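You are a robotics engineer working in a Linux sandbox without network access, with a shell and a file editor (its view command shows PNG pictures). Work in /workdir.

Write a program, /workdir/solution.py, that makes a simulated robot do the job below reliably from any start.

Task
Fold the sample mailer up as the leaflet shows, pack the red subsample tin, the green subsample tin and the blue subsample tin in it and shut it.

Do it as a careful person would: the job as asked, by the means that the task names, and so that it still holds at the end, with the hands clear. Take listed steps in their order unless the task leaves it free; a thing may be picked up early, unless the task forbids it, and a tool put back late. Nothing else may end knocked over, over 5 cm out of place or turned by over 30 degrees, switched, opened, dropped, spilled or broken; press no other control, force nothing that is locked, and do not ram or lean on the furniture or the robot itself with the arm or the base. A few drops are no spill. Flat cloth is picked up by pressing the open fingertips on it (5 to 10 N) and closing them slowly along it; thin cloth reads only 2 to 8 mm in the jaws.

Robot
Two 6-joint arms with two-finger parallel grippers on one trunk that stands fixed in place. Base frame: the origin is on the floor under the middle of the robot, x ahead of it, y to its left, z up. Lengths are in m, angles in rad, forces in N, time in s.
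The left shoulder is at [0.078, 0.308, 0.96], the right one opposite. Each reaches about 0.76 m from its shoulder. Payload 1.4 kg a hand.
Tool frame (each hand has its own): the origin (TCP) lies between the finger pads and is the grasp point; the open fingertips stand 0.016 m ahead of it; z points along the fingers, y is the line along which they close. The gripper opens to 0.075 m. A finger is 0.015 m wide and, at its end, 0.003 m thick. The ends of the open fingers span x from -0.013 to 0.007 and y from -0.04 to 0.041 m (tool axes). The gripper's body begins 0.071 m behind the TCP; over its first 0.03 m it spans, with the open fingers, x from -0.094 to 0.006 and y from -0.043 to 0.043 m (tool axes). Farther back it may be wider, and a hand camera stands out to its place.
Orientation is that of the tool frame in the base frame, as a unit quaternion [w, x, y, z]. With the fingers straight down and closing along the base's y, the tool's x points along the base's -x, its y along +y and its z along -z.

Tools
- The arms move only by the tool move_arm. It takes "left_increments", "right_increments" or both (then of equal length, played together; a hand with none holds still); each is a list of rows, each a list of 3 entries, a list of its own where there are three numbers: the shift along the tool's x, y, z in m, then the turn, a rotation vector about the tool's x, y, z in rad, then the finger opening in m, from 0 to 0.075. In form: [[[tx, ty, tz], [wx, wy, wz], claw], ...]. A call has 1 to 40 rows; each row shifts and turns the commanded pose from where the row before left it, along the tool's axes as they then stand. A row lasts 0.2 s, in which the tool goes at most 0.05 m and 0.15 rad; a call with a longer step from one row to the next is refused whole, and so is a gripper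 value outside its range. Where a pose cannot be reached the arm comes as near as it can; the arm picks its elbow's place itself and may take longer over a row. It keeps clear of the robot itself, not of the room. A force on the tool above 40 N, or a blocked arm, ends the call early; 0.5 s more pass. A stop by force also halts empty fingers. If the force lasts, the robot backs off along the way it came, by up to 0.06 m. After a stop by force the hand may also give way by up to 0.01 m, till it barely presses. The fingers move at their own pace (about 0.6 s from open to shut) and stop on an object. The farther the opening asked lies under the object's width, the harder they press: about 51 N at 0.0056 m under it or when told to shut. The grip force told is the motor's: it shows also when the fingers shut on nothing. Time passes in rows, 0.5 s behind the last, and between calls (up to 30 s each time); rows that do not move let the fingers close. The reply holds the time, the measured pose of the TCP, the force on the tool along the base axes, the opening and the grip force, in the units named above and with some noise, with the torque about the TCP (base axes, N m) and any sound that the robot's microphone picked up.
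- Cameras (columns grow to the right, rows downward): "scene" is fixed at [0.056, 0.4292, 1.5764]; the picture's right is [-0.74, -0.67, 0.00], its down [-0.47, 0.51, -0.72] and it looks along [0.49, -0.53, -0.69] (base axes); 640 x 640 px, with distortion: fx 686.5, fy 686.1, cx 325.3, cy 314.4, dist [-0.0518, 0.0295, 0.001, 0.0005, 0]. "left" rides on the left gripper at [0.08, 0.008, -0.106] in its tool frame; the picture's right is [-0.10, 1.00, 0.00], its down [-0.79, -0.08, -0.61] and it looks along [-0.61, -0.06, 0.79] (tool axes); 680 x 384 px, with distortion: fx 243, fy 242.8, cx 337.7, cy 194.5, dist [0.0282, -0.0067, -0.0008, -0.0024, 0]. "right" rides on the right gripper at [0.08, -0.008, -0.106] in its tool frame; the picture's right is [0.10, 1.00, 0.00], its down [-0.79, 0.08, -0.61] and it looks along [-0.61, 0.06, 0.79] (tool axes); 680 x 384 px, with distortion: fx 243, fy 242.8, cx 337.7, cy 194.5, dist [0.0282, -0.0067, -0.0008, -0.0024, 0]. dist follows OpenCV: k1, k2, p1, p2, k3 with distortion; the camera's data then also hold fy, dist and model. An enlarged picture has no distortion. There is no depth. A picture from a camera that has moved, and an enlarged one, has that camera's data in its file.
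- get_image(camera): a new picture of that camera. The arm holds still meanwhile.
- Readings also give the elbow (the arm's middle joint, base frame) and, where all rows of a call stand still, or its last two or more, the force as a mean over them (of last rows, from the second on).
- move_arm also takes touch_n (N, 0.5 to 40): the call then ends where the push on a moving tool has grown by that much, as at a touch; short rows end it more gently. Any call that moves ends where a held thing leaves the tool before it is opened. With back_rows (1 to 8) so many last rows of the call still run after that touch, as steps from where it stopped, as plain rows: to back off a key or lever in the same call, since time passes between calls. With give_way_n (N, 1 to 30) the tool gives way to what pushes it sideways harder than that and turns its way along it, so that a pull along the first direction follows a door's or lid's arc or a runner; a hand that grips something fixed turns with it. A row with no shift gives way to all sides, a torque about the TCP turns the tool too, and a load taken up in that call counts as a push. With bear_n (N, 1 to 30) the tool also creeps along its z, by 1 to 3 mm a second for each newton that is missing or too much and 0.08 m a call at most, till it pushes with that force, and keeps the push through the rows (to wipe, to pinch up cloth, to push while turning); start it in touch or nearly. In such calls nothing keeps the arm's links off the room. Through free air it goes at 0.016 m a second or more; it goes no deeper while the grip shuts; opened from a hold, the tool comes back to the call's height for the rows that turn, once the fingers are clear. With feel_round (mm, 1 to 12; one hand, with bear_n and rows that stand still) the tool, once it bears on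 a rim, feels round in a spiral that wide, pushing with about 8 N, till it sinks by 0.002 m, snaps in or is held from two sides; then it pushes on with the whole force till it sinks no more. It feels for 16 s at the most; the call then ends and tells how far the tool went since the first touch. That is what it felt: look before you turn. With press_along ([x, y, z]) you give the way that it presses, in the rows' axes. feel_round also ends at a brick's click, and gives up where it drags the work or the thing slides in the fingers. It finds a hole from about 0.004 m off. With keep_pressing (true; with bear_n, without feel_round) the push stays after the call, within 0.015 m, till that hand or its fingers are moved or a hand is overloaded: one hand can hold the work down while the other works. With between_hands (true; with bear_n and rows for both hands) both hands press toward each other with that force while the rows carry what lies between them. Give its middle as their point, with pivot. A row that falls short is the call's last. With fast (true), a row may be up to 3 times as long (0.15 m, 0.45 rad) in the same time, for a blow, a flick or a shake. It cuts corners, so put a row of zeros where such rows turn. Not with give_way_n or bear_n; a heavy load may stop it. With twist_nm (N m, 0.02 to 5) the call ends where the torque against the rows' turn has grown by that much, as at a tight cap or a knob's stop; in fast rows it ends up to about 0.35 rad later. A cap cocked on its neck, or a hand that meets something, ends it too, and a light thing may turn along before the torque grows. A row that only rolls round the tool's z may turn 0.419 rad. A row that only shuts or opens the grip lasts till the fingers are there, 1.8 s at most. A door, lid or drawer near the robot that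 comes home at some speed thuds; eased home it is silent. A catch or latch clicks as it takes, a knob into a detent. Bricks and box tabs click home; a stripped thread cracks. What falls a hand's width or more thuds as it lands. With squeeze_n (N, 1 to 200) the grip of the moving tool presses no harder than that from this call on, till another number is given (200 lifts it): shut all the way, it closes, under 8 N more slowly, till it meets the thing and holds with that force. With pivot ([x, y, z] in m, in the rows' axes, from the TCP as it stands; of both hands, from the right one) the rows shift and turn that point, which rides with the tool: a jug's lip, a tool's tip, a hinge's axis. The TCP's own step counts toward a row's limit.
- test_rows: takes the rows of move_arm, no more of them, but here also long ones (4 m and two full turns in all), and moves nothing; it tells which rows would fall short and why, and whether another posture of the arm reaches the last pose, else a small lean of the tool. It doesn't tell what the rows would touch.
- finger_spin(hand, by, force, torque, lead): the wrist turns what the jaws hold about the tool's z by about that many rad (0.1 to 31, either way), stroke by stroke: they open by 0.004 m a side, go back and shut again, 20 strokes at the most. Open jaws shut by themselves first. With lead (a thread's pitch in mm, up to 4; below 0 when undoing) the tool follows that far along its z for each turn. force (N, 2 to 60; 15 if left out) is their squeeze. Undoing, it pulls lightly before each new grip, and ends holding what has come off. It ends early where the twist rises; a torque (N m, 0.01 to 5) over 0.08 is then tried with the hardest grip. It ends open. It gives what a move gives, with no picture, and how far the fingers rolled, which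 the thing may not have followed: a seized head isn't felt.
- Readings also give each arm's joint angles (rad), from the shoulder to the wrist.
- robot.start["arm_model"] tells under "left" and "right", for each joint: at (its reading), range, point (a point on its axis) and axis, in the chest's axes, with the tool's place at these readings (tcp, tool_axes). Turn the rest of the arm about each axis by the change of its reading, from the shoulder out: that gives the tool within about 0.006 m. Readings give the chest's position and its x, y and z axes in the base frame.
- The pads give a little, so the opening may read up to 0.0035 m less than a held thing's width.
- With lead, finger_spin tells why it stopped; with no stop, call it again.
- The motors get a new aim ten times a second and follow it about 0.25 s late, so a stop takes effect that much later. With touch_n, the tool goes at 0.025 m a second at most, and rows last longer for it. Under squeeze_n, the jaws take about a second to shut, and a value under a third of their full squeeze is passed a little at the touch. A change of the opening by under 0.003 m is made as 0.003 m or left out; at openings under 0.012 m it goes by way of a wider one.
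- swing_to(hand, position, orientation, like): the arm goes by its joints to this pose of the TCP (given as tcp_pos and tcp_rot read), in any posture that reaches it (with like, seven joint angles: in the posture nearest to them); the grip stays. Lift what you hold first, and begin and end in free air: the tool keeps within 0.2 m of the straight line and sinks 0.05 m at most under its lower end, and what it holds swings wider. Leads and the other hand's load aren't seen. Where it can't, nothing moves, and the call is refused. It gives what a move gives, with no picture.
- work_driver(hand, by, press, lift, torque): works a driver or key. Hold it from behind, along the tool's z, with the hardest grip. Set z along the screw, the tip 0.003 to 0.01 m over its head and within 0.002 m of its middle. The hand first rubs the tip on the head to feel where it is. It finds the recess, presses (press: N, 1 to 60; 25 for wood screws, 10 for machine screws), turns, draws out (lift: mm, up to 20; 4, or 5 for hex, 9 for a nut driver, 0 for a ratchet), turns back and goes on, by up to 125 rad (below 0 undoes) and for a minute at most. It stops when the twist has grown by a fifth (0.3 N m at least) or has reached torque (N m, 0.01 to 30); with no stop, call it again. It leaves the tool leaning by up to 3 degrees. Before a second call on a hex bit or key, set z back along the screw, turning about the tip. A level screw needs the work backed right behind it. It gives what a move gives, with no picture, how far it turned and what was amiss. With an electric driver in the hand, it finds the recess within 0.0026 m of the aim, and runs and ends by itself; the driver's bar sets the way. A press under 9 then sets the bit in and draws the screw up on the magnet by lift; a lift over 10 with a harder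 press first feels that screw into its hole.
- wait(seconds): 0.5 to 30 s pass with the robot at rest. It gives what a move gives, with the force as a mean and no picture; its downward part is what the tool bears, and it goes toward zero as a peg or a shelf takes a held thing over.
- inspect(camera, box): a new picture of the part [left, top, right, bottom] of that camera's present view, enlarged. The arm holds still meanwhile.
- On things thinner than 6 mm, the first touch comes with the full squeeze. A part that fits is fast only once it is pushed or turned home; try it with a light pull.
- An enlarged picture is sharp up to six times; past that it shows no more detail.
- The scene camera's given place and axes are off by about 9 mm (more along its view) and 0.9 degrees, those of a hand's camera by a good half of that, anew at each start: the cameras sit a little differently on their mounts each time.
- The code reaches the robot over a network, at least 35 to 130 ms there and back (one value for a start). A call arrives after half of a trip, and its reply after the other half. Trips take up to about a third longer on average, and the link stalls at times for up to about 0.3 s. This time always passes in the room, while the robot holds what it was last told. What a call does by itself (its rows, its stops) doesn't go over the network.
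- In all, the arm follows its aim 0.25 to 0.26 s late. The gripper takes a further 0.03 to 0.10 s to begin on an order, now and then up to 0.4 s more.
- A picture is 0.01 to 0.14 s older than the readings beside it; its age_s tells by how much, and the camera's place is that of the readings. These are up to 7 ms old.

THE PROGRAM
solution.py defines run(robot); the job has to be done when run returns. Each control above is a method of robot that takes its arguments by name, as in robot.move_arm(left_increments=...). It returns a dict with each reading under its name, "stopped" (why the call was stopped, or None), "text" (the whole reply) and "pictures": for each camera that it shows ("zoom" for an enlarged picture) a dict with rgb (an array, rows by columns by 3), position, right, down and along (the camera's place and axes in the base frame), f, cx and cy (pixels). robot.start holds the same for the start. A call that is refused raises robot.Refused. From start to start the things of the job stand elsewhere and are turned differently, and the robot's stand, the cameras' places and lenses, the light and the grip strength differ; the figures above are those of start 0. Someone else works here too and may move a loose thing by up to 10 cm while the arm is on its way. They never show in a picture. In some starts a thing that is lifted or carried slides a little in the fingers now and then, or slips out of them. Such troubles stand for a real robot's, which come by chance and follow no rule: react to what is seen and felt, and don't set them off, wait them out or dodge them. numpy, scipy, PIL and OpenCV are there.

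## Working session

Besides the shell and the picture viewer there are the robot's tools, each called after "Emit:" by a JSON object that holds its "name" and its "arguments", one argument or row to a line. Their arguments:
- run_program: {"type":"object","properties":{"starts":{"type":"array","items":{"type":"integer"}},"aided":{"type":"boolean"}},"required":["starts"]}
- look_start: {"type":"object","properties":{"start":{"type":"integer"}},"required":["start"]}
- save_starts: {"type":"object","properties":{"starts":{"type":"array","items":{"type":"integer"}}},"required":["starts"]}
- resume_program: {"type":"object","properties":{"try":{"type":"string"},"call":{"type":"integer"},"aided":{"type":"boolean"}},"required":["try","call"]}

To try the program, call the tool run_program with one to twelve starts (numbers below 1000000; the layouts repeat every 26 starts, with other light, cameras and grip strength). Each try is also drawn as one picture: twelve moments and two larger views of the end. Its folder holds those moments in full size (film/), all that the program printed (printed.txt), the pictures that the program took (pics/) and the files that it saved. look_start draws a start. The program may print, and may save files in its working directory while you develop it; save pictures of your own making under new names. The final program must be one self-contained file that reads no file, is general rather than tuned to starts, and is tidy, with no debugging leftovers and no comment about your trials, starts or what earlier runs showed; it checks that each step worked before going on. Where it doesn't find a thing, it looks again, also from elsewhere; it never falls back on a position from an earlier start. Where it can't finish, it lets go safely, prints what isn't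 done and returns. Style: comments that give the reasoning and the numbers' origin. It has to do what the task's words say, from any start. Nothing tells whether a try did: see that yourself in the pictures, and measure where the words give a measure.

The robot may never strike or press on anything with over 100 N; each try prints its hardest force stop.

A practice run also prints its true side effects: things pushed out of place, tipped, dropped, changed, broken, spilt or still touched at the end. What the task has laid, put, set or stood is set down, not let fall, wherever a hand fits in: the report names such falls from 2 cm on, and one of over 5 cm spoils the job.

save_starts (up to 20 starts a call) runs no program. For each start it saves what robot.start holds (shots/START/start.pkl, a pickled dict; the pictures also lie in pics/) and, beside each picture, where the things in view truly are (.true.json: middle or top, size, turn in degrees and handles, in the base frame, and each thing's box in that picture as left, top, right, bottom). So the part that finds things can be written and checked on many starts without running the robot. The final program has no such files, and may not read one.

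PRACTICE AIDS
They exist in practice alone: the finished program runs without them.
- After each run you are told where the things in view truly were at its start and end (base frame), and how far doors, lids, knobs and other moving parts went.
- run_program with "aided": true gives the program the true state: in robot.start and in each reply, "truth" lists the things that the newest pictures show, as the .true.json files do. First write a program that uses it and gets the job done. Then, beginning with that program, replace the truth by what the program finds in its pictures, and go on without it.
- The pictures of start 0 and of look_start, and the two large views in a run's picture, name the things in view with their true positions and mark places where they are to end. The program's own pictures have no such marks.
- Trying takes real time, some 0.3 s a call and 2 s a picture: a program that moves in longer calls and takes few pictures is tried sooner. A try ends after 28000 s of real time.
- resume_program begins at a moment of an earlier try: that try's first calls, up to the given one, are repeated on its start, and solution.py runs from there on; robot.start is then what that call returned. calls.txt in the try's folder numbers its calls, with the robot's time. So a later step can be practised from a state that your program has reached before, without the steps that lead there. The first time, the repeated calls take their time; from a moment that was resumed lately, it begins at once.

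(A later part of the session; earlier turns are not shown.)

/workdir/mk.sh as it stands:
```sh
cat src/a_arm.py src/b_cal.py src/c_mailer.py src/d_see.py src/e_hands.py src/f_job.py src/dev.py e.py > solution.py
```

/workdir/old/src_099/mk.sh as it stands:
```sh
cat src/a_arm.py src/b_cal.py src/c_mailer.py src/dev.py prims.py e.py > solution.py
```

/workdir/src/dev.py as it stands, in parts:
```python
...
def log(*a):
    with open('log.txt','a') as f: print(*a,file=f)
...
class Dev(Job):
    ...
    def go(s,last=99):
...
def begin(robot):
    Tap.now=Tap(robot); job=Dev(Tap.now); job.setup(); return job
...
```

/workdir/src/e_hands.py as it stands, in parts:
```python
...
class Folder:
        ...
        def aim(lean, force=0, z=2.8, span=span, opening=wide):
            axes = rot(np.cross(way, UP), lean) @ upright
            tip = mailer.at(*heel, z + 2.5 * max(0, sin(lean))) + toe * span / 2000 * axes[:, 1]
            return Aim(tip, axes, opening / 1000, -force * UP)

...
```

Emit:
{"name": "resume_program", "arguments": {
  "try": "153_start409",
  "call": 512
}}

```text
start 409: the program ran to its end; ended at 908 s after 11 calls; force stops 1, the hardest at 40 N; side effects: none; picture: runs/155_start409/film.png
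truly, at the start (base frame, m): sample mailer middle [0.465, -0.161, 0.741], turned 171.0 degrees; subsample tin middle [0.623, 0.161, 0.749], turned -120.0 degrees; sample mailer inside top [0.465, -0.165, 0.743], turned 171.0 degrees; subsample tin middle [0.399, 0.238, 0.749], turned 63.0 degrees; subsample tin middle [0.631, -0.433, 0.749], turned 163.0 degrees; sample mailer right back ear middle [0.342, -0.223, 0.741], turned to 0.0 degrees (shut 90.0, open 0.0); sample mailer right lid wing middle [0.339, -0.304, 0.741], turned to 0.0 degrees (shut 90.0, open 0.0); sample mailer right outer wall middle [0.344, -0.143, 0.741], turned to -0.0 degrees (shut 90.0, open 0.0); sample mailer right wall top middle [0.312, -0.138, 0.741], turned to -0.0 degrees (shut 90.0, open 0.0); sample mailer right inner wall middle [0.281, -0.134, 0.741], turned to -0.0 degrees (shut 90.0, open 0.0); sample mailer right front ear middle [0.366, -0.066, 0.741], turned to -0.0 degrees (shut 90.0, open 0.0); sample mailer back wall middle [0.453, -0.241, 0.741], turned to -0.0 degrees (shut 90.0, open 0.0); sample mailer lid middle [0.441, -0.319, 0.741], turned to -0.0 degrees (shut 90.0, open 0.0); sample mailer tuck flap middle [0.43, -0.393, 0.741], turned to -0.0 degrees (shut 90.0, open 0.0); sample mailer front wall middle [0.477, -0.082, 0.741], turned to 0.0 degrees (shut 90.0, open 0.0); sample mailer left lid wing middle [0.543, -0.335, 0.741], turned to 0.0 degrees (shut 90.0, open 0.0)
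truly, at the end (base frame, m): sample mailer middle [0.417, -0.023, 0.741], turned -94.0 degrees; subsample tin middle [0.587, 0.221, 0.749], turned -115.0 degrees; sample mailer inside top [0.421, -0.023, 0.743], turned -94.0 degrees; subsample tin middle [0.591, -0.437, 0.749], turned 162.0 degrees; sample mailer right wall top middle [0.407, -0.152, 0.79], turned to 53.5 degrees (shut 90.0, open 0.0); sample mailer right lid wing middle [0.464, -0.13, 0.85], turned to -5.3 degrees (shut 90.0, open 0.0); sample mailer left lid wing middle [0.478, 0.075, 0.85], turned to 0.4 degrees (shut 90.0, open 0.0); sample mailer right inner wall middle [0.409, -0.125, 0.803], turned to 55.7 degrees (shut 90.0, open 0.0); sample mailer left wall top middle [0.424, 0.067, 0.8], turned to 80.2 degrees (shut 90.0, open 0.0); sample mailer right outer wall middle [0.408, -0.135, 0.764], turned to 50.6 degrees (shut 90.0, open 0.0); sample mailer left outer wall middle [0.424, 0.07, 0.771], turned to 89.6 degrees (shut 90.0, open 0.0); sample mailer right front ear middle [0.38, -0.113, 0.77], turned to 84.8 degrees (shut 90.0, open 0.0); sample mailer left inner wall middle [0.423, 0.063, 0.772], turned to 99.0 degrees (shut 90.0, open 0.0); sample mailer right back ear middle [0.439, -0.117, 0.77], turned to 85.1 degrees (shut 90.0, open 0.0); sample mailer left back ear middle [0.453, 0.064, 0.77], turned to 89.4 degrees (shut 90.0, open 0.0); sample mailer tuck flap middle [0.472, -0.027, 0.925], turned to 0.1 degrees (shut 90.0, open 0.0)
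truly, parts that move: sample mailer right back ear turns from 90 (shut) to 0 (open) degrees: 0 at the start, 0 to 85.1 on the way, 85.1 at the end; sample mailer right lid wing turns from 90 (shut) to 0 (open) degrees: 0 at the start, -5.3 to 0 on the way, -5.3 at the end; sample mailer right outer wall turns from 90 (shut) to 0 (open) degrees: -0 at the start, -0 to 89.3 on the way, 50.6 at the end; sample mailer right wall top turns from 90 (shut) to 0 (open) degrees: -0 at the start, -0 to 76.8 on the way, 53.5 at the end; sample mailer right inner wall turns from 90 (shut) to 0 (open) degrees: -0 at the start, -0 to 101.2 on the way, 55.7 at the end; sample mailer right front ear turns from 90 (shut) to 0 (open) degrees: -0 at the start, -0 to 89.4 on the way, 84.8 at the end; sample mailer back wall turns from 90 (shut) to 0 (open) degrees: -0 at the start, -0 to 88.8 on the way, 88.6 at the end; sample mailer lid turns from 90 (shut) to 0 (open) degrees: -0 at the start, -0.1 to 0.2 on the way, 0.2 at the end
```

```bash
cd /workdir && cat > e.py <<'E'
def run(robot):
    job = begin(robot)
    rng = np.random.default_rng(int(abs(robot.start["left_tcp_pos"][0]) * 1e4 + abs(robot.start["right_ft_force"][0]) * 77) + 5)
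    heed = job.rig.heed
    def faulty(reply, moved):
        st = [f.name for f in traceback.extract_stack()]
        if 'back_off' not in st and job.stage >= 2 and any(np.linalg.norm(a.aim.push) > 3 for a in job.arms.values()):
            if rng.random() < (0.05 if 'latch' in st else 0.012):
                log('  INJECT', job.robot.n, '/'.join(st[st.index('attempt') + 2:-2]))
                reply = dict(reply, stopped='injected')
        return heed(reply, moved)
    job.rig.heed = faulty
    job.go()
E
sh mk.sh
```

```text
(no output)
```

Emit:
{"name": "run_program", "arguments": {
  "starts": [200,201,203,204,205,206,207,208,209,210,211,212],
  "aided": true
}}

```text
start 200: the program ran to its end; ended at 1390 s after 875 calls; force stops 0; side effects: subsample tin was let fall 3 cm into its place; picture: runs/156_start200/film.png
truly, at the start (base frame, m): sample mailer middle [0.488, -0.065, 0.741], turned 98.0 degrees; subsample tin middle [0.449, 0.197, 0.749], turned -142.0 degrees; sample mailer inside top [0.484, -0.066, 0.743], turned 98.0 degrees; subsample tin middle [0.431, 0.301, 0.749], turned -116.0 degrees; subsample tin middle [0.348, -0.286, 0.749], turned 64.0 degrees; sample mailer lid middle [0.33, -0.086, 0.741], turned to -0.0 degrees (shut 90.0, open 0.0); sample mailer tuck flap middle [0.255, -0.096, 0.741], turned to -0.0 degrees (shut 90.0, open 0.0); sample mailer left lid wing middle [0.343, -0.189, 0.741], turned to 0.0 degrees (shut 90.0, open 0.0); sample mailer back wall middle [0.408, -0.076, 0.741], turned to -0.0 degrees (shut 90.0, open 0.0); sample mailer left back ear middle [0.424, -0.187, 0.741], turned to 0.0 degrees (shut 90.0, open 0.0); sample mailer right lid wing middle [0.316, 0.016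, 0.741], turned to 0.0 degrees (shut 90.0, open 0.0); sample mailer right back ear middle [0.394, 0.036, 0.741], turned to 0.0 degrees (shut 90.0, open 0.0); sample mailer left outer wall middle [0.504, -0.186, 0.741], turned to -0.0 degrees (shut 90.0, open 0.0); sample mailer left wall top middle [0.508, -0.219, 0.741], turned to -0.0 degrees (shut 90.0, open 0.0); sample mailer right inner wall middle [0.463, 0.12, 0.741], turned to 0.0 degrees (shut 90.0, open 0.0); sample mailer right wall top middle [0.467, 0.088, 0.741], turned to -0.0 degrees (shut 90.0, open 0.0)
truly, at the end (base frame, m): sample mailer middle [0.426, -0.025, 0.741], turned -96.0 degrees; subsample tin middle [0.426, -0.025, 0.752], turned 139.0 degrees; sample mailer inside top [0.43, -0.026, 0.743], turned -96.0 degrees; subsample tin middle [0.432, 0.024, 0.752], turned 136.0 degrees; subsample tin middle [0.422, -0.397, 0.761], turned -19.0 degrees; sample mailer left lid wing middle [0.507, 0.07, 0.846], turned to 0.2 degrees (shut 90.0, open 0.0); sample mailer right lid wing middle [0.488, -0.135, 0.846], turned to -5.8 degrees (shut 90.0, open 0.0); sample mailer left wall top middle [0.436, 0.064, 0.799], turned to 94.9 degrees (shut 90.0, open 0.0); sample mailer right wall top middle [0.417, -0.115, 0.799], turned to 94.8 degrees (shut 90.0, open 0.0); sample mailer left outer wall middle [0.436, 0.068, 0.771], turned to 89.5 degrees (shut 90.0, open 0.0); sample mailer right outer wall middle [0.417, -0.118, 0.771], turned to 89.5 degrees (shut 90.0, open 0.0); sample mailer left inner wall middle [0.435, 0.061, 0.771], turned to 84.4 degrees (shut 90.0, open 0.0); sample mailer left front ear middle [0.406, 0.067, 0.769], turned to 89.4 degrees (shut 90.0, open 0.0); sample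 mailer right inner wall middle [0.417, -0.111, 0.771], turned to 84.4 degrees (shut 90.0, open 0.0); sample mailer right front ear middle [0.388, -0.112, 0.769], turned to 89.4 degrees (shut 90.0, open 0.0); sample mailer left back ear middle [0.465, 0.061, 0.769], turned to 89.4 degrees (shut 90.0, open 0.0)
truly, parts that move: sample mailer lid turns from 90 (shut) to 0 (open) degrees: -0 at the start, -46.8 to 6.8 on the way, -20.5 at the end; sample mailer tuck flap turns from 90 (shut) to 0 (open) degrees: -0 at the start, -0 to 0.1 on the way, -0 at the end; sample mailer left lid wing turns from 90 (shut) to 0 (open) degrees: 0 at the start, -0.1 to 0.4 on the way, 0.2 at the end; sample mailer back wall turns from 90 (shut) to 0 (open) degrees: -0 at the start, -0.1 to 160.1 on the way, 89.4 at the end; sample mailer left back ear turns from 90 (shut) to 0 (open) degrees: 0 at the start, -70.1 to 140.6 on the way, 89.4 at the end; sample mailer right lid wing turns from 90 (shut) to 0 (open) degrees: 0 at the start, -22.7 to 27.7 on the way, -5.8 at the end; sample mailer right back ear turns from 90 (shut) to 0 (open) degrees: 0 at the start, -70.1 to 137.3 on the way, 89.4 at the end; sample mailer left outer wall turns from 90 (shut) to 0 (open) degrees: -0 at the start, -1.9 to 90.5 on the way, 89.5 at the end
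Could not raise the back wall yet: .
Could not fold the left back ear in yet: .
Could not fold the left back ear in yet: .
Could not roll the left inner wall down till it clicks yet: .
Could not pack the green tin yet: .
Could not pack the blue tin yet: .
Could not pack the blue tin yet: .

start 201: the program ran to its end; ended at 1901 s after 1128 calls; force stops 0; side effects: none; picture: runs/156_start201/film.png
truly, at the start (base frame, m): sample mailer middle [0.465, -0.161, 0.741], turned 171.0 degrees; subsample tin middle [0.623, 0.161, 0.749], turned -120.0 degrees; sample mailer inside top [0.465, -0.165, 0.743], turned 171.0 degrees; subsample tin middle [0.399, 0.238, 0.749], turned 63.0 degrees; subsample tin middle [0.631, -0.433, 0.749], turned 163.0 degrees; sample mailer right inner wall middle [0.281, -0.134, 0.741], turned to -0.0 degrees (shut 90.0, open 0.0); sample mailer right wall top middle [0.312, -0.138, 0.741], turned to -0.0 degrees (shut 90.0, open 0.0); sample mailer right outer wall middle [0.344, -0.143, 0.741], turned to -0.0 degrees (shut 90.0, open 0.0); sample mailer right back ear middle [0.342, -0.223, 0.741], turned to 0.0 degrees (shut 90.0, open 0.0); sample mailer right front ear middle [0.366, -0.066, 0.741], turned to -0.0 degrees (shut 90.0, open 0.0); sample mailer right lid wing middle [0.339, -0.304, 0.741], turned to 0.0 degrees (shut 90.0, open 0.0); sample mailer back wall middle [0.453, -0.241, 0.741], turned to -0.0 degrees (shut 90.0, open 0.0); sample mailer front wall middle [0.477, -0.082, 0.741], turned to 0.0 degrees (shut 90.0, open 0.0); sample mailer lid middle [0.441, -0.319, 0.741], turned to -0.0 degrees (shut 90.0, open 0.0); sample mailer tuck flap middle [0.43, -0.393, 0.741], turned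 to -0.0 degrees (shut 90.0, open 0.0); sample mailer left back ear middle [0.565, -0.256, 0.741], turned to 0.0 degrees (shut 90.0, open 0.0)
truly, at the end (base frame, m): sample mailer middle [0.41, -0.031, 0.741], turned -94.0 degrees; subsample tin middle [0.407, -0.037, 0.752], turned 159.0 degrees; sample mailer inside top [0.414, -0.031, 0.743], turned -94.0 degrees; subsample tin middle [0.409, 0.015, 0.752], turned -18.0 degrees; subsample tin middle [0.404, -0.082, 0.752], turned -99.0 degrees; sample mailer right wall top middle [0.403, -0.121, 0.799], turned to 93.8 degrees (shut 90.0, open 0.0); sample mailer left wall top middle [0.417, 0.059, 0.799], turned to 93.9 degrees (shut 90.0, open 0.0); sample mailer right front ear middle [0.374, -0.119, 0.769], turned to 89.4 degrees (shut 90.0, open 0.0); sample mailer right outer wall middle [0.403, -0.124, 0.771], turned to 89.5 degrees (shut 90.0, open 0.0); sample mailer left front ear middle [0.387, 0.061, 0.769], turned to 89.4 degrees (shut 90.0, open 0.0); sample mailer right inner wall middle [0.403, -0.117, 0.771], turned to 85.4 degrees (shut 90.0, open 0.0); sample mailer right lid wing middle [0.405, -0.111, 0.776], turned to 94.3 degrees (shut 90.0, open 0.0); sample mailer left outer wall middle [0.417, 0.062, 0.771], turned to 89.5 degrees (shut 90.0, open 0.0); sample mailer left inner wall middle [0.416, 0.055, 0.771], turned to 85.4 degrees (shut 90.0, open 0.0); sample mailer left lid wing middle [0.417, 0.049, 0.776], turned to 95.6 degrees (shut 90.0, open 0.0); sample mailer lid middle [0.41, -0.031, 0.797], turned to 91.5 degrees (shut 90.0, open 0.0)
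truly, parts that move: sample mailer right inner wall turns from 90 (shut) to 0 (open) degrees: -0 at the start, -0 to 112.3 on the way, 85.4 at the end; sample mailer right wall top turns from 90 (shut) to 0 (open) degrees: -0 at the start, -0.7 to 94.9 on the way, 93.8 at the end; sample mailer right outer wall turns from 90 (shut) to 0 (open) degrees: -0 at the start, -0.1 to 90.4 on the way, 89.5 at the end; sample mailer right back ear turns from 90 (shut) to 0 (open) degrees: 0 at the start, -72.7 to 139.6 on the way, 89.5 at the end; sample mailer right front ear turns from 90 (shut) to 0 (open) degrees: -0 at the start, -0.1 to 141 on the way, 89.4 at the end; sample mailer right lid wing turns from 90 (shut) to 0 (open) degrees: 0 at the start, -31.6 to 160.3 on the way, 94.3 at the end; sample mailer back wall turns from 90 (shut) to 0 (open) degrees: -0 at the start, -0.1 to 160.8 on the way, 91.2 at the end; sample mailer front wall turns from 90 (shut) to 0 (open) degrees: 0 at the start, -0.1 to 102.9 on the way, 89.3 at the end
Could not raise the front wall yet: .
Could not raise the front wall yet: .
Could not raise the back wall yet: .
Could not roll the right inner wall down till it clicks yet: .
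Could not roll the right inner wall down till it clicks yet: .
Could not roll the right inner wall down till it clicks yet: .
Could not roll the right inner wall down till it clicks yet: .

start 203: the program ran to its end; ended at 1756 s after 991 calls; force stops 0; side effects: none; picture: runs/156_start203/film.png
truly, at the start (base frame, m): sample mailer middle [0.449, -0.048, 0.741], turned -97.0 degrees; subsample tin middle [0.63, 0.125, 0.749], turned -172.0 degrees; sample mailer inside top [0.453, -0.048, 0.743], turned -97.0 degrees; subsample tin middle [0.398, 0.201, 0.749], turned 90.0 degrees; subsample tin middle [0.349, -0.309, 0.749], turned 167.0 degrees; sample mailer right front ear middle [0.357, -0.15, 0.741], turned to -0.0 degrees (shut 90.0, open 0.0); sample mailer front wall middle [0.369, -0.038, 0.741], turned to 0.0 degrees (shut 90.0, open 0.0); sample mailer right outer wall middle [0.434, -0.169, 0.741], turned to -0.0 degrees (shut 90.0, open 0.0); sample mailer left front ear middle [0.384, 0.073, 0.741], turned to -0.0 degrees (shut 90.0, open 0.0); sample mailer right wall top middle [0.43, -0.202, 0.741], turned to -0.0 degrees (shut 90.0, open 0.0); sample mailer right inner wall middle [0.427, -0.233, 0.741], turned to -0.0 degrees (shut 90.0, open 0.0); sample mailer left wall top middle [0.467, 0.106, 0.741], turned to -0.0 degrees (shut 90.0, open 0.0); sample mailer left inner wall middle [0.471, 0.137, 0.741], turned to -0.0 degrees (shut 90.0, open 0.0); sample mailer left outer wall middle [0.463, 0.074, 0.741], turned to -0.0 degrees (shut 90.0, open 0.0); sample mailer right back ear middle [0.514, -0.169, 0.741], turned to 0.0 degrees (shut 90.0, open 0.0); sample mailer back wall middle [0.529, -0.057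, 0.741], turned to -0.0 degrees (shut 90.0, open 0.0)
truly, at the end (base frame, m): sample mailer middle [0.428, -0.033, 0.741], turned -95.0 degrees; subsample tin middle [0.425, -0.036, 0.752], turned 111.0 degrees; sample mailer inside top [0.432, -0.033, 0.743], turned -95.0 degrees; subsample tin middle [0.427, 0.014, 0.752], turned 15.0 degrees; subsample tin middle [0.422, -0.082, 0.752], turned -106.0 degrees; sample mailer right wall top middle [0.421, -0.122, 0.799], turned to 94.1 degrees (shut 90.0, open 0.0); sample mailer left wall top middle [0.435, 0.057, 0.799], turned to 93.9 degrees (shut 90.0, open 0.0); sample mailer right front ear middle [0.391, -0.12, 0.769], turned to 89.4 degrees (shut 90.0, open 0.0); sample mailer right outer wall middle [0.42, -0.126, 0.771], turned to 89.5 degrees (shut 90.0, open 0.0); sample mailer right inner wall middle [0.421, -0.119, 0.771], turned to 85.2 degrees (shut 90.0, open 0.0); sample mailer left front ear middle [0.406, 0.06, 0.769], turned to 89.4 degrees (shut 90.0, open 0.0); sample mailer right lid wing middle [0.423, -0.113, 0.776], turned to 93.8 degrees (shut 90.0, open 0.0); sample mailer left outer wall middle [0.435, 0.061, 0.771], turned to 89.5 degrees (shut 90.0, open 0.0); sample mailer left inner wall middle [0.435, 0.054, 0.771], turned to 85.3 degrees (shut 90.0, open 0.0); sample mailer left lid wing middle [0.435, 0.047, 0.776], turned to 96.8 degrees (shut 90.0, open 0.0); sample mailer lid middle [0.428, -0.033, 0.797], turned to 91.5 degrees (shut 90.0, open 0.0)
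truly, parts that move: sample mailer right front ear turns from 90 (shut) to 0 (open) degrees: -0 at the start, -0.3 to 135.8 on the way, 89.4 at the end; sample mailer front wall turns from 90 (shut) to 0 (open) degrees: 0 at the start, 0 to 101.9 on the way, 89.3 at the end; sample mailer right outer wall turns from 90 (shut) to 0 (open) degrees: -0 at the start, -0.1 to 90.4 on the way, 89.5 at the end; sample mailer left front ear turns from 90 (shut) to 0 (open) degrees: -0 at the start, -0 to 137.6 on the way, 89.4 at the end; sample mailer right wall top turns from 90 (shut) to 0 (open) degrees: -0 at the start, -0.9 to 94.9 on the way, 94.1 at the end; sample mailer right inner wall turns from 90 (shut) to 0 (open) degrees: -0 at the start, -0 to 111 on the way, 85.2 at the end; sample mailer left wall top turns from 90 (shut) to 0 (open) degrees: -0 at the start, -0.7 to 95 on the way, 93.9 at the end; sample mailer left inner wall turns from 90 (shut) to 0 (open) degrees: -0 at the start, -0 to 113.7 on the way, 85.3 at the end
Could not crease the front wall yet: .
Could not crease the back wall yet: .
Could not crease the back wall yet: .
Could not roll the right inner wall down till it clicks yet: .
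Could not roll the right inner wall down till it clicks yet: .
Could not roll the right inner wall down till it clicks yet: .

start 204: the program ran to its end; ended at 1674 s after 969 calls; force stops 0; side effects: none; picture: runs/156_start204/film.png
truly, at the start (base frame, m): sample mailer middle [0.363, -0.067, 0.741], turned -100.0 degrees; subsample tin middle [0.536, 0.131, 0.749], turned 132.0 degrees; sample mailer inside top [0.367, -0.068, 0.743], turned -100.0 degrees; subsample tin middle [0.425, 0.221, 0.749], turned 113.0 degrees; subsample tin middle [0.338, -0.47, 0.749], turned -102.0 degrees; sample mailer right outer wall middle [0.342, -0.188, 0.741], turned to -0.0 degrees (shut 90.0, open 0.0); sample mailer right wall top middle [0.337, -0.22, 0.741], turned to -0.0 degrees (shut 90.0, open 0.0); sample mailer right inner wall middle [0.331, -0.251, 0.741], turned to -0.0 degrees (shut 90.0, open 0.0); sample mailer right back ear middle [0.422, -0.192, 0.741], turned to 0.0 degrees (shut 90.0, open 0.0); sample mailer right front ear middle [0.266, -0.165, 0.741], turned to -0.0 degrees (shut 90.0, open 0.0); sample mailer back wall middle [0.442, -0.081, 0.741], turned to -0.0 degrees (shut 90.0, open 0.0); sample mailer left front ear middle [0.304, 0.057, 0.741], turned to -0.0 degrees (shut 90.0, open 0.0); sample mailer front wall middle [0.284, -0.054, 0.741], turned to 0.0 degrees (shut 90.0, open 0.0); sample mailer right lid wing middle [0.503, -0.196, 0.741], turned to 0.0 degrees (shut 90.0, open 0.0); sample mailer left outer wall middle [0.383, 0.053, 0.741], turned to -0.0 degrees (shut 90.0, open 0.0); sample mailer left wall top middle [0.389, 0.085, 0.741], turned to -0.0 degrees (shut 90.0, open 0.0)
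truly, at the end (base frame, m): sample mailer middle [0.408, -0.023, 0.741], turned -94.0 degrees; subsample tin middle [0.406, -0.025, 0.752], turned 61.0 degrees; sample mailer inside top [0.412, -0.024, 0.743], turned -94.0 degrees; subsample tin middle [0.408, 0.021, 0.752], turned 35.0 degrees; subsample tin middle [0.401, -0.073, 0.752], turned 11.0 degrees; sample mailer left wall top middle [0.414, 0.067, 0.799], turned to 93.3 degrees (shut 90.0, open 0.0); sample mailer right wall top middle [0.402, -0.113, 0.799], turned to 93.4 degrees (shut 90.0, open 0.0); sample mailer left front ear middle [0.384, 0.068, 0.769], turned to 89.4 degrees (shut 90.0, open 0.0); sample mailer left outer wall middle [0.414, 0.07, 0.771], turned to 89.5 degrees (shut 90.0, open 0.0); sample mailer right front ear middle [0.373, -0.112, 0.769], turned to 89.4 degrees (shut 90.0, open 0.0); sample mailer right outer wall middle [0.402, -0.117, 0.771], turned to 89.5 degrees (shut 90.0, open 0.0); sample mailer left inner wall middle [0.413, 0.063, 0.771], turned to 85.9 degrees (shut 90.0, open 0.0); sample mailer left lid wing middle [0.414, 0.057, 0.776], turned to 94.2 degrees (shut 90.0, open 0.0); sample mailer right inner wall middle [0.403, -0.11, 0.771], turned to 85.8 degrees (shut 90.0, open 0.0); sample mailer right lid wing middle [0.404, -0.103, 0.776], turned to 96.2 degrees (shut 90.0, open 0.0); sample mailer lid middle [0.408, -0.023, 0.797], turned to 91.5 degrees (shut 90.0, open 0.0)
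truly, parts that move: sample mailer right outer wall turns from 90 (shut) to 0 (open) degrees: -0 at the start, -0.1 to 90.5 on the way, 89.5 at the end; sample mailer right wall top turns from 90 (shut) to 0 (open) degrees: -0 at the start, -0.8 to 94.9 on the way, 93.4 at the end; sample mailer right inner wall turns from 90 (shut) to 0 (open) degrees: -0 at the start, -0 to 111.1 on the way, 85.8 at the end; sample mailer right back ear turns from 90 (shut) to 0 (open) degrees: 0 at the start, -73.8 to 139 on the way, 89.4 at the end; sample mailer right front ear turns from 90 (shut) to 0 (open) degrees: -0 at the start, -0 to 135.2 on the way, 89.4 at the end; sample mailer back wall turns from 90 (shut) to 0 (open) degrees: -0 at the start, -0.1 to 161.2 on the way, 91.2 at the end; sample mailer left front ear turns from 90 (shut) to 0 (open) degrees: -0 at the start, -0 to 136.5 on the way, 89.4 at the end; sample mailer front wall turns from 90 (shut) to 0 (open) degrees: 0 at the start, 0 to 103.9 on the way, 89.2 at the end
Could not raise the front wall yet: .
Could not raise the front wall yet: .
Could not raise the back wall yet: .
Could not roll the left inner wall down till it clicks yet: .
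Could not raise the right side wall yet: .
Could not open the lid wide yet: .
Could not fold the right wing in yet: .

start 205: the program ran to its end; ended at 1869 s after 1099 calls; force stops 0; side effects: none; picture: runs/156_start205/film.png
truly, at the start (base frame, m): sample mailer middle [0.345, -0.116, 0.741], turned -89.0 degrees; subsample tin middle [0.502, 0.297, 0.749], turned 174.0 degrees; sample mailer inside top [0.349, -0.116, 0.743], turned -89.0 degrees; subsample tin middle [0.313, 0.217, 0.749], turned -131.0 degrees; subsample tin middle [0.467, -0.365, 0.749], turned -11.0 degrees; sample mailer right outer wall middle [0.348, -0.239, 0.741], turned to -0.0 degrees (shut 90.0, open 0.0); sample mailer left inner wall middle [0.341, 0.07, 0.741], turned to -0.0 degrees (shut 90.0, open 0.0); sample mailer right back ear middle [0.427, -0.227, 0.741], turned to 0.0 degrees (shut 90.0, open 0.0); sample mailer right wall top middle [0.349, -0.271, 0.741], turned to -0.0 degrees (shut 90.0, open 0.0); sample mailer left wall top middle [0.342, 0.038, 0.741], turned to -0.0 degrees (shut 90.0, open 0.0); sample mailer right inner wall middle [0.35, -0.303, 0.741], turned to -0.0 degrees (shut 90.0, open 0.0); sample mailer right front ear middle [0.269, -0.231, 0.741], turned to -0.0 degrees (shut 90.0, open 0.0); sample mailer left outer wall middle [0.343, 0.006, 0.741], turned to -0.0 degrees (shut 90.0, open 0.0); sample mailer back wall middle [0.426, -0.115, 0.741], turned to -0.0 degrees (shut 90.0, open 0.0); sample mailer left front ear middle [0.264, -0.006, 0.741], turned to -0.0 degrees (shut 90.0, open 0.0); sample mailer right lid wing middle [0.507, -0.216, 0.741], turned to 0.0 degrees (shut 90.0, open 0.0)
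truly, at the end (base frame, m): sample mailer middle [0.405, -0.029, 0.741], turned -95.0 degrees; subsample tin middle [0.403, -0.033, 0.752], turned 73.0 degrees; sample mailer inside top [0.409, -0.03, 0.743], turned -95.0 degrees; subsample tin middle [0.407, 0.016, 0.752], turned 171.0 degrees; subsample tin middle [0.402, -0.076, 0.752], turned 82.0 degrees; sample mailer right wall top middle [0.397, -0.119, 0.799], turned to 93.7 degrees (shut 90.0, open 0.0); sample mailer left wall top middle [0.413, 0.06, 0.799], turned to 93.8 degrees (shut 90.0, open 0.0); sample mailer left front ear middle [0.384, 0.063, 0.769], turned to 89.4 degrees (shut 90.0, open 0.0); sample mailer right front ear middle [0.367, -0.117, 0.769], turned to 89.4 degrees (shut 90.0, open 0.0); sample mailer right outer wall middle [0.396, -0.123, 0.771], turned to 89.5 degrees (shut 90.0, open 0.0); sample mailer right inner wall middle [0.397, -0.115, 0.771], turned to 85.6 degrees (shut 90.0, open 0.0); sample mailer left outer wall middle [0.413, 0.064, 0.771], turned to 89.5 degrees (shut 90.0, open 0.0); sample mailer right lid wing middle [0.399, -0.109, 0.776], turned to 95.0 degrees (shut 90.0, open 0.0); sample mailer left inner wall middle [0.413, 0.057, 0.771], turned to 85.5 degrees (shut 90.0, open 0.0); sample mailer left lid wing middle [0.413, 0.051, 0.776], turned to 93.1 degrees (shut 90.0, open 0.0); sample mailer lid middle [0.405, -0.029, 0.797], turned to 91.5 degrees (shut 90.0, open 0.0)
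truly, parts that move: sample mailer right outer wall turns from 90 (shut) to 0 (open) degrees: -0 at the start, -1.2 to 90.5 on the way, 89.5 at the end; sample mailer left inner wall turns from 90 (shut) to 0 (open) degrees: -0 at the start, -0 to 110.9 on the way, 85.5 at the end; sample mailer right back ear turns from 90 (shut) to 0 (open) degrees: 0 at the start, -75.4 to 138 on the way, 89.5 at the end; sample mailer right wall top turns from 90 (shut) to 0 (open) degrees: -0 at the start, -0.7 to 98.4 on the way, 93.7 at the end; sample mailer left wall top turns from 90 (shut) to 0 (open) degrees: -0 at the start, -0.7 to 95 on the way, 93.8 at the end; sample mailer right inner wall turns from 90 (shut) to 0 (open) degrees: -0 at the start, -0 to 111 on the way, 85.6 at the end; sample mailer right front ear turns from 90 (shut) to 0 (open) degrees: -0 at the start, -0 to 139.1 on the way, 89.4 at the end; sample mailer left outer wall turns from 90 (shut) to 0 (open) degrees: -0 at the start, -0.2 to 90.5 on the way, 89.5 at the end
Could not put the green tin aside yet: .
Could not crease the back wall yet: .
Could not crease the back wall yet: .
Could not crease the back wall yet: .
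Could not crease the back wall yet: .
Could not crease the back wall yet: .
Could not raise the front wall yet: .
Could not fold the right back ear in yet: .
Could not roll the right inner wall down till it clicks yet: .
Could not pack the red tin yet: .
Could not crease the right wing yet: .

start 206: the program ran to its end; ended at 1609 s after 902 calls; force stops 0; side effects: none; picture: runs/156_start206/film.png
truly, at the start (base frame, m): sample mailer middle [0.446, -0.175, 0.741], turned -75.0 degrees; subsample tin middle [0.618, 0.064, 0.749], turned -161.0 degrees; sample mailer inside top [0.449, -0.174, 0.743], turned -75.0 degrees; subsample tin middle [0.586, 0.213, 0.749], turned 142.0 degrees; subsample tin middle [0.515, -0.476, 0.749], turned -180.0 degrees; sample mailer front wall middle [0.368, -0.196, 0.741], turned to 0.0 degrees (shut 90.0, open 0.0); sample mailer right front ear middle [0.398, -0.304, 0.741], turned to -0.0 degrees (shut 90.0, open 0.0); sample mailer left front ear middle [0.34, -0.087, 0.741], turned to -0.0 degrees (shut 90.0, open 0.0); sample mailer right outer wall middle [0.477, -0.294, 0.741], turned to -0.0 degrees (shut 90.0, open 0.0); sample mailer left outer wall middle [0.414, -0.057, 0.741], turned to -0.0 degrees (shut 90.0, open 0.0); sample mailer right wall top middle [0.486, -0.325, 0.741], turned to -0.0 degrees (shut 90.0, open 0.0); sample mailer back wall middle [0.523, -0.154, 0.741], turned to -0.0 degrees (shut 90.0, open 0.0); sample mailer left wall top middle [0.405, -0.026, 0.741], turned to -0.0 degrees (shut 90.0, open 0.0); sample mailer right inner wall middle [0.494, -0.355, 0.741], turned to -0.0 degrees (shut 90.0, open 0.0); sample mailer right back ear middle [0.551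, -0.263, 0.741], turned to 0.0 degrees (shut 90.0, open 0.0); sample mailer left inner wall middle [0.397, 0.005, 0.741], turned to -0.0 degrees (shut 90.0, open 0.0)
truly, at the end (base frame, m): sample mailer middle [0.418, -0.037, 0.741], turned -96.0 degrees; subsample tin middle [0.418, -0.04, 0.752], turned 129.0 degrees; sample mailer inside top [0.422, -0.037, 0.743], turned -96.0 degrees; subsample tin middle [0.42, 0.012, 0.752], turned 68.0 degrees; subsample tin middle [0.408, -0.086, 0.752], turned -77.0 degrees; sample mailer right wall top middle [0.409, -0.126, 0.799], turned to 93.3 degrees (shut 90.0, open 0.0); sample mailer right outer wall middle [0.408, -0.13, 0.771], turned to 89.5 degrees (shut 90.0, open 0.0); sample mailer right front ear middle [0.38, -0.123, 0.769], turned to 89.4 degrees (shut 90.0, open 0.0); sample mailer left wall top middle [0.428, 0.053, 0.799], turned to 93.3 degrees (shut 90.0, open 0.0); sample mailer right inner wall middle [0.409, -0.123, 0.771], turned to 86.0 degrees (shut 90.0, open 0.0); sample mailer right lid wing middle [0.411, -0.117, 0.776], turned to 94.6 degrees (shut 90.0, open 0.0); sample mailer left front ear middle [0.399, 0.056, 0.769], turned to 89.4 degrees (shut 90.0, open 0.0); sample mailer left outer wall middle [0.428, 0.056, 0.771], turned to 89.5 degrees (shut 90.0, open 0.0); sample mailer left inner wall middle [0.428, 0.049, 0.771], turned to 86.0 degrees (shut 90.0, open 0.0); sample mailer left lid wing middle [0.428, 0.043, 0.776], turned to 94.0 degrees (shut 90.0, open 0.0); sample mailer lid middle [0.419, -0.037, 0.797], turned to 91.5 degrees (shut 90.0, open 0.0)
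truly, parts that move: sample mailer front wall turns from 90 (shut) to 0 (open) degrees: 0 at the start, 0 to 102.5 on the way, 89.3 at the end; sample mailer right front ear turns from 90 (shut) to 0 (open) degrees: -0 at the start, -0 to 143.8 on the way, 89.4 at the end; sample mailer left front ear turns from 90 (shut) to 0 (open) degrees: -0 at the start, -0 to 134.9 on the way, 89.4 at the end; sample mailer right outer wall turns from 90 (shut) to 0 (open) degrees: -0 at the start, -0.1 to 90.5 on the way, 89.5 at the end; sample mailer left outer wall turns from 90 (shut) to 0 (open) degrees: -0 at the start, -0.1 to 90.5 on the way, 89.5 at the end; sample mailer right wall top turns from 90 (shut) to 0 (open) degrees: -0 at the start, -0.9 to 98.4 on the way, 93.3 at the end; sample mailer back wall turns from 90 (shut) to 0 (open) degrees: -0 at the start, -0.1 to 161.2 on the way, 91.2 at the end; sample mailer left wall top turns from 90 (shut) to 0 (open) degrees: -0 at the start, -0.4 to 95 on the way, 93.3 at the end
Could not crease the left side flap yet: .
Could not raise the back wall yet: .
Could not roll the left inner wall down till it clicks yet: .
Could not roll the right inner wall down till it clicks yet: .
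Could not roll the right inner wall down till it clicks yet: .
Could not pack the green tin yet: .
Could not fold the tuck flap yet: .

start 207: the program ran to its end; ended at 1426 s after 789 calls; force stops 0; side effects: none; picture: runs/156_start207/film.png
truly, at the start (base frame, m): sample mailer middle [0.453, -0.077, 0.741], turned -99.0 degrees; subsample tin middle [0.425, 0.196, 0.749], turned -178.0 degrees; sample mailer inside top [0.456, -0.078, 0.743], turned -99.0 degrees; subsample tin middle [0.508, 0.218, 0.749], turned -147.0 degrees; subsample tin middle [0.611, -0.343, 0.749], turned 21.0 degrees; sample mailer left front ear middle [0.392, 0.046, 0.741], turned to -0.0 degrees (shut 90.0, open 0.0); sample mailer left wall top middle [0.476, 0.076, 0.741], turned to -0.0 degrees (shut 90.0, open 0.0); sample mailer left outer wall middle [0.471, 0.044, 0.741], turned to -0.0 degrees (shut 90.0, open 0.0); sample mailer left inner wall middle [0.481, 0.107, 0.741], turned to -0.0 degrees (shut 90.0, open 0.0); sample mailer front wall middle [0.373, -0.065, 0.741], turned to 0.0 degrees (shut 90.0, open 0.0); sample mailer right front ear middle [0.357, -0.176, 0.741], turned to -0.0 degrees (shut 90.0, open 0.0); sample mailer left back ear middle [0.548, 0.022, 0.741], turned to 0.0 degrees (shut 90.0, open 0.0); sample mailer right outer wall middle [0.434, -0.198, 0.741], turned to -0.0 degrees (shut 90.0, open 0.0); sample mailer right wall top middle [0.429, -0.23, 0.741], turned to -0.0 degrees (shut 90.0, open 0.0); sample mailer right inner wall middle [0.424, -0.261, 0.741], turned to -0.0 degrees (shut 90.0, open 0.0); sample mailer back wall middle [0.532, -0.09, 0.741], turned to -0.0 degrees (shut 90.0, open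 0.0)
truly, at the end (base frame, m): sample mailer middle [0.431, -0.035, 0.741], turned -95.0 degrees; subsample tin middle [0.43, -0.035, 0.752], turned 106.0 degrees; sample mailer inside top [0.435, -0.036, 0.743], turned -95.0 degrees; subsample tin middle [0.436, 0.012, 0.752], turned 132.0 degrees; subsample tin middle [0.425, -0.084, 0.752], turned 110.0 degrees; sample mailer right wall top middle [0.422, -0.125, 0.799], turned to 93.5 degrees (shut 90.0, open 0.0); sample mailer left wall top middle [0.439, 0.054, 0.799], turned to 93.3 degrees (shut 90.0, open 0.0); sample mailer right outer wall middle [0.422, -0.129, 0.771], turned to 89.5 degrees (shut 90.0, open 0.0); sample mailer right front ear middle [0.393, -0.123, 0.769], turned to 89.4 degrees (shut 90.0, open 0.0); sample mailer right inner wall middle [0.423, -0.122, 0.771], turned to 85.8 degrees (shut 90.0, open 0.0); sample mailer right lid wing middle [0.424, -0.115, 0.776], turned to 95.1 degrees (shut 90.0, open 0.0); sample mailer left front ear middle [0.41, 0.057, 0.769], turned to 89.4 degrees (shut 90.0, open 0.0); sample mailer left outer wall middle [0.439, 0.058, 0.771], turned to 89.5 degrees (shut 90.0, open 0.0); sample mailer left inner wall middle [0.439, 0.051, 0.771], turned to 86.0 degrees (shut 90.0, open 0.0); sample mailer left lid wing middle [0.439, 0.044, 0.776], turned to 95.9 degrees (shut 90.0, open 0.0); sample mailer lid middle [0.431, -0.036, 0.797], turned to 91.5 degrees (shut 90.0, open 0.0)
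truly, parts that move: sample mailer left front ear turns from 90 (shut) to 0 (open) degrees: -0 at the start, -0 to 142.9 on the way, 89.4 at the end; sample mailer left wall top turns from 90 (shut) to 0 (open) degrees: -0 at the start, -0.8 to 94.9 on the way, 93.3 at the end; sample mailer left outer wall turns from 90 (shut) to 0 (open) degrees: -0 at the start, -0.2 to 90.5 on the way, 89.5 at the end; sample mailer left inner wall turns from 90 (shut) to 0 (open) degrees: -0 at the start, -0 to 111.1 on the way, 86 at the end; sample mailer front wall turns from 90 (shut) to 0 (open) degrees: 0 at the start, 0 to 105.2 on the way, 89.3 at the end; sample mailer right front ear turns from 90 (shut) to 0 (open) degrees: -0 at the start, -0 to 142.3 on the way, 89.4 at the end; sample mailer left back ear turns from 90 (shut) to 0 (open) degrees: 0 at the start, -70.7 to 142.7 on the way, 89.5 at the end; sample mailer right outer wall turns from 90 (shut) to 0 (open) degrees: -0 at the start, -0.1 to 90.5 on the way, 89.5 at the end
Could not raise the right side wall yet: .
Could not crease the left wing yet: .

start 208: the program ran to its end; ended at 1528 s after 859 calls; force stops 1, the hardest at 40 N; side effects: none; picture: runs/156_start208/film.png
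truly, at the start (base frame, m): sample mailer middle [0.474, -0.143, 0.741], turned -88.0 degrees; subsample tin middle [0.545, 0.081, 0.749], turned 179.0 degrees; sample mailer inside top [0.478, -0.143, 0.743], turned -88.0 degrees; subsample tin middle [0.511, 0.187, 0.749], turned 0.0 degrees; subsample tin middle [0.594, -0.366, 0.749], turned 173.0 degrees; sample mailer front wall middle [0.394, -0.146, 0.741], turned to -0.0 degrees (shut 90.0, open 0.0); sample mailer right front ear middle [0.398, -0.258, 0.741], turned to -0.0 degrees (shut 90.0, open 0.0); sample mailer right outer wall middle [0.477, -0.266, 0.741], turned to -0.0 degrees (shut 90.0, open 0.0); sample mailer left front ear middle [0.392, -0.033, 0.741], turned to -0.0 degrees (shut 90.0, open 0.0); sample mailer right wall top middle [0.478, -0.298, 0.741], turned to -0.0 degrees (shut 90.0, open 0.0); sample mailer right inner wall middle [0.479, -0.33, 0.741], turned to 0.0 degrees (shut 90.0, open 0.0); sample mailer left outer wall middle [0.47, -0.021, 0.741], turned to -0.0 degrees (shut 90.0, open 0.0); sample mailer back wall middle [0.555, -0.141, 0.741], turned to -0.0 degrees (shut 90.0, open 0.0); sample mailer right back ear middle [0.556, -0.253, 0.741], turned to 0.0 degrees (shut 90.0, open 0.0); sample mailer left wall top middle [0.469, 0.012, 0.741], turned to -0.0 degrees (shut 90.0, open 0.0); sample mailer left back ear middle [0.55, -0.029, 0.741], turned to 0.0 degrees (shut 90.0, open 0.0)
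truly, at the end (base frame, m): sample mailer middle [0.439, -0.038, 0.741], turned -91.0 degrees; subsample tin middle [0.44, -0.038, 0.752], turned 113.0 degrees; sample mailer inside top [0.443, -0.038, 0.743], turned -91.0 degrees; subsample tin middle [0.436, 0.012, 0.752], turned -76.0 degrees; subsample tin middle [0.436, -0.088, 0.752], turned -93.0 degrees; sample mailer right wall top middle [0.437, -0.128, 0.799], turned to 93.9 degrees (shut 90.0, open 0.0); sample mailer left wall top middle [0.441, 0.053, 0.799], turned to 94.0 degrees (shut 90.0, open 0.0); sample mailer right front ear middle [0.408, -0.127, 0.769], turned to 89.4 degrees (shut 90.0, open 0.0); sample mailer right outer wall middle [0.437, -0.131, 0.771], turned to 89.5 degrees (shut 90.0, open 0.0); sample mailer left front ear middle [0.412, 0.053, 0.769], turned to 89.4 degrees (shut 90.0, open 0.0); sample mailer left outer wall middle [0.441, 0.056, 0.771], turned to 89.5 degrees (shut 90.0, open 0.0); sample mailer right inner wall middle [0.437, -0.124, 0.771], turned to 85.4 degrees (shut 90.0, open 0.0); sample mailer right lid wing middle [0.438, -0.117, 0.776], turned to 96.9 degrees (shut 90.0, open 0.0); sample mailer left inner wall middle [0.441, 0.049, 0.771], turned to 85.3 degrees (shut 90.0, open 0.0); sample mailer left lid wing middle [0.442, 0.043, 0.776], turned to 94.7 degrees (shut 90.0, open 0.0); sample mailer lid middle [0.439, -0.038, 0.797], turned to 91.5 degrees (shut 90.0, open 0.0)
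truly, parts that move: sample mailer front wall turns from 90 (shut) to 0 (open) degrees: -0 at the start, -0 to 102.6 on the way, 89.3 at the end; sample mailer right front ear turns from 90 (shut) to 0 (open) degrees: -0 at the start, -0 to 140.1 on the way, 89.4 at the end; sample mailer right outer wall turns from 90 (shut) to 0 (open) degrees: -0 at the start, -0.1 to 90.4 on the way, 89.5 at the end; sample mailer left front ear turns from 90 (shut) to 0 (open) degrees: -0 at the start, -0 to 142.5 on the way, 89.4 at the end; sample mailer right wall top turns from 90 (shut) to 0 (open) degrees: -0 at the start, -0.8 to 95 on the way, 93.9 at the end; sample mailer right inner wall turns from 90 (shut) to 0 (open) degrees: 0 at the start, 0 to 112.2 on the way, 85.4 at the end; sample mailer left outer wall turns from 90 (shut) to 0 (open) degrees: -0 at the start, -0.1 to 90.5 on the way, 89.5 at the end; sample mailer back wall turns from 90 (shut) to 0 (open) degrees: -0 at the start, -0 to 160.6 on the way, 91.2 at the end
Could not crease the back wall yet: .
Could not raise the back wall yet: .
Could not roll the left inner wall down till it clicks yet: .

start 209: the program ran to its end; ended at 1460 s after 829 calls; force stops 0; side effects: none; picture: runs/156_start209/film.png
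truly, at the start (base frame, m): sample mailer middle [0.463, 0.139, 0.741], turned -122.0 degrees; subsample tin middle [0.721, 0.241, 0.749], turned -27.0 degrees; sample mailer inside top [0.466, 0.137, 0.743], turned -122.0 degrees; subsample tin middle [0.544, 0.466, 0.749], turned 164.0 degrees; subsample tin middle [0.571, -0.214, 0.749], turned 26.0 degrees; sample mailer right inner wall middle [0.364, -0.019, 0.741], turned to -0.0 degrees (shut 90.0, open 0.0); sample mailer right wall top middle [0.381, 0.008, 0.741], turned to -0.0 degrees (shut 90.0, open 0.0); sample mailer right front ear middle [0.336, 0.086, 0.741], turned to -0.0 degrees (shut 90.0, open 0.0); sample mailer right outer wall middle [0.398, 0.035, 0.741], turned to -0.0 degrees (shut 90.0, open 0.0); sample mailer right back ear middle [0.47, 0.002, 0.741], turned to 0.0 degrees (shut 90.0, open 0.0); sample mailer front wall middle [0.395, 0.182, 0.741], turned to 0.0 degrees (shut 90.0, open 0.0); sample mailer left front ear middle [0.455, 0.277, 0.741], turned to -0.0 degrees (shut 90.0, open 0.0); sample mailer right lid wing middle [0.544, -0.033, 0.741], turned to 0.0 degrees (shut 90.0, open 0.0); sample mailer back wall middle [0.531, 0.097, 0.741], turned to -0.0 degrees (shut 90.0, open 0.0); sample mailer left outer wall middle [0.528, 0.243, 0.741], turned to -0.0 degrees (shut 90.0, open 0.0); sample mailer left wall top middle [0.545, 0.271, 0.741], turned to -0.0 degrees (shut 90.0, open 0.0)
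truly, at the end (base frame, m): sample mailer middle [0.413, -0.038, 0.741], turned -94.0 degrees; subsample tin middle [0.415, -0.039, 0.752], turned -117.0 degrees; sample mailer inside top [0.417, -0.038, 0.743], turned -94.0 degrees; subsample tin middle [0.414, 0.012, 0.752], turned 52.0 degrees; subsample tin middle [0.409, -0.084, 0.752], turned 100.0 degrees; sample mailer right wall top middle [0.407, -0.128, 0.799], turned to 93.4 degrees (shut 90.0, open 0.0); sample mailer left wall top middle [0.42, 0.052, 0.799], turned to 93.7 degrees (shut 90.0, open 0.0); sample mailer right front ear middle [0.377, -0.126, 0.769], turned to 89.4 degrees (shut 90.0, open 0.0); sample mailer right outer wall middle [0.406, -0.131, 0.771], turned to 89.5 degrees (shut 90.0, open 0.0); sample mailer left front ear middle [0.391, 0.054, 0.769], turned to 89.4 degrees (shut 90.0, open 0.0); sample mailer right inner wall middle [0.407, -0.124, 0.771], turned to 85.9 degrees (shut 90.0, open 0.0); sample mailer right lid wing middle [0.409, -0.118, 0.776], turned to 95.8 degrees (shut 90.0, open 0.0); sample mailer left outer wall middle [0.42, 0.055, 0.771], turned to 89.5 degrees (shut 90.0, open 0.0); sample mailer left inner wall middle [0.42, 0.048, 0.771], turned to 85.6 degrees (shut 90.0, open 0.0); sample mailer left lid wing middle [0.42, 0.042, 0.776], turned to 95.2 degrees (shut 90.0, open 0.0); sample mailer lid middle [0.414, -0.038, 0.797], turned to 91.5 degrees (shut 90.0, open 0.0)
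truly, parts that move: sample mailer right inner wall turns from 90 (shut) to 0 (open) degrees: -0 at the start, -0 to 111.6 on the way, 85.9 at the end; sample mailer right wall top turns from 90 (shut) to 0 (open) degrees: -0 at the start, -0.9 to 94.9 on the way, 93.4 at the end; sample mailer right front ear turns from 90 (shut) to 0 (open) degrees: -0 at the start, -0 to 137.2 on the way, 89.4 at the end; sample mailer right outer wall turns from 90 (shut) to 0 (open) degrees: -0 at the start, -0.1 to 90.5 on the way, 89.5 at the end; sample mailer right back ear turns from 90 (shut) to 0 (open) degrees: 0 at the start, -73.6 to 137.4 on the way, 89.5 at the end; sample mailer front wall turns from 90 (shut) to 0 (open) degrees: 0 at the start, 0 to 98.2 on the way, 89.3 at the end; sample mailer left front ear turns from 90 (shut) to 0 (open) degrees: -0 at the start, -0 to 136.8 on the way, 89.4 at the end; sample mailer right lid wing turns from 90 (shut) to 0 (open) degrees: 0 at the start, -22.2 to 162.4 on the way, 95.8 at the end
Could not crease the back wall yet: .
Could not roll the right inner wall down till it clicks yet: .

start 210: the program ran to its end; ended at 1473 s after 817 calls; force stops 0; side effects: none; picture: runs/156_start210/film.png
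truly, at the start (base frame, m): sample mailer middle [0.401, -0.128, 0.741], turned -103.0 degrees; subsample tin middle [0.583, 0.07, 0.749], turned -150.0 degrees; sample mailer inside top [0.405, -0.129, 0.743], turned -103.0 degrees; subsample tin middle [0.53, 0.172, 0.749], turned 168.0 degrees; subsample tin middle [0.588, -0.329, 0.749], turned 92.0 degrees; sample mailer right front ear middle [0.298, -0.219, 0.741], turned to -0.0 degrees (shut 90.0, open 0.0); sample mailer right outer wall middle [0.373, -0.247, 0.741], turned to -0.0 degrees (shut 90.0, open 0.0); sample mailer right wall top middle [0.365, -0.279, 0.741], turned to -0.0 degrees (shut 90.0, open 0.0); sample mailer right inner wall middle [0.358, -0.309, 0.741], turned to -0.0 degrees (shut 90.0, open 0.0); sample mailer front wall middle [0.323, -0.11, 0.741], turned to 0.0 degrees (shut 90.0, open 0.0); sample mailer right back ear middle [0.452, -0.256, 0.741], turned to 0.0 degrees (shut 90.0, open 0.0); sample mailer back wall middle [0.479, -0.147, 0.741], turned to -0.0 degrees (shut 90.0, open 0.0); sample mailer right lid wing middle [0.533, -0.265, 0.741], turned to 0.0 degrees (shut 90.0, open 0.0); sample mailer left front ear middle [0.35, 0.0, 0.741], turned to -0.0 degrees (shut 90.0, open 0.0); sample mailer lid middle [0.556, -0.165, 0.741], turned to -0.0 degrees (shut 90.0, open 0.0); sample mailer left outer wall middle [0.429, -0.009, 0.741], turned to -0.0 degrees (shut 90.0, open 0.0)
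truly, at the end (base frame, m): sample mailer middle [0.399, -0.025, 0.741], turned -90.0 degrees; subsample tin middle [0.399, -0.03, 0.752], turned 147.0 degrees; subsample tin middle [0.397, 0.019, 0.752], turned 96.0 degrees; subsample tin middle [0.398, -0.078, 0.752], turned -174.0 degrees; sample mailer left wall top middle [0.398, 0.065, 0.799], turned to 93.6 degrees (shut 90.0, open 0.0); sample mailer right wall top middle [0.399, -0.116, 0.799], turned to 93.8 degrees (shut 90.0, open 0.0); sample mailer left front ear middle [0.369, 0.065, 0.769], turned to 89.4 degrees (shut 90.0, open 0.0); sample mailer right front ear middle [0.37, -0.116, 0.769], turned to 89.4 degrees (shut 90.0, open 0.0); sample mailer left outer wall middle [0.398, 0.068, 0.771], turned to 89.5 degrees (shut 90.0, open 0.0); sample mailer right outer wall middle [0.399, -0.119, 0.771], turned to 89.5 degrees (shut 90.0, open 0.0); sample mailer left inner wall middle [0.398, 0.061, 0.771], turned to 85.7 degrees (shut 90.0, open 0.0); sample mailer left lid wing middle [0.399, 0.055, 0.776], turned to 94.6 degrees (shut 90.0, open 0.0); sample mailer right inner wall middle [0.399, -0.112, 0.771], turned to 85.5 degrees (shut 90.0, open 0.0); sample mailer right lid wing middle [0.4, -0.106, 0.776], turned to 93.8 degrees (shut 90.0, open 0.0); sample mailer lid middle [0.399, -0.025, 0.797], turned to 91.5 degrees (shut 90.0, open 0.0); sample mailer front wall middle [0.347, -0.026, 0.77], turned to 89.3 degrees (shut 90.0, open 0.0)
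truly, parts that move: sample mailer right front ear turns from 90 (shut) to 0 (open) degrees: -0 at the start, -0 to 136.7 on the way, 89.4 at the end; sample mailer right outer wall turns from 90 (shut) to 0 (open) degrees: -0 at the start, -0.1 to 90.4 on the way, 89.5 at the end; sample mailer right wall top turns from 90 (shut) to 0 (open) degrees: -0 at the start, -0.7 to 98.4 on the way, 93.8 at the end; sample mailer right inner wall turns from 90 (shut) to 0 (open) degrees: -0 at the start, -0 to 113.1 on the way, 85.5 at the end; sample mailer front wall turns from 90 (shut) to 0 (open) degrees: 0 at the start, 0 to 102.5 on the way, 89.3 at the end; sample mailer right back ear turns from 90 (shut) to 0 (open) degrees: 0 at the start, -75.4 to 138.2 on the way, 89.4 at the end; sample mailer back wall turns from 90 (shut) to 0 (open) degrees: -0 at the start, -0.1 to 161.7 on the way, 91.2 at the end; sample mailer right lid wing turns from 90 (shut) to 0 (open) degrees: 0 at the start, -23.5 to 159.8 on the way, 93.8 at the end
Could not crease the back wall yet: .
Could not roll the right inner wall down till it clicks yet: .

start 211: the program ran to its end; ended at 1423 s after 823 calls; force stops 0; side effects: none; picture: runs/156_start211/film.png
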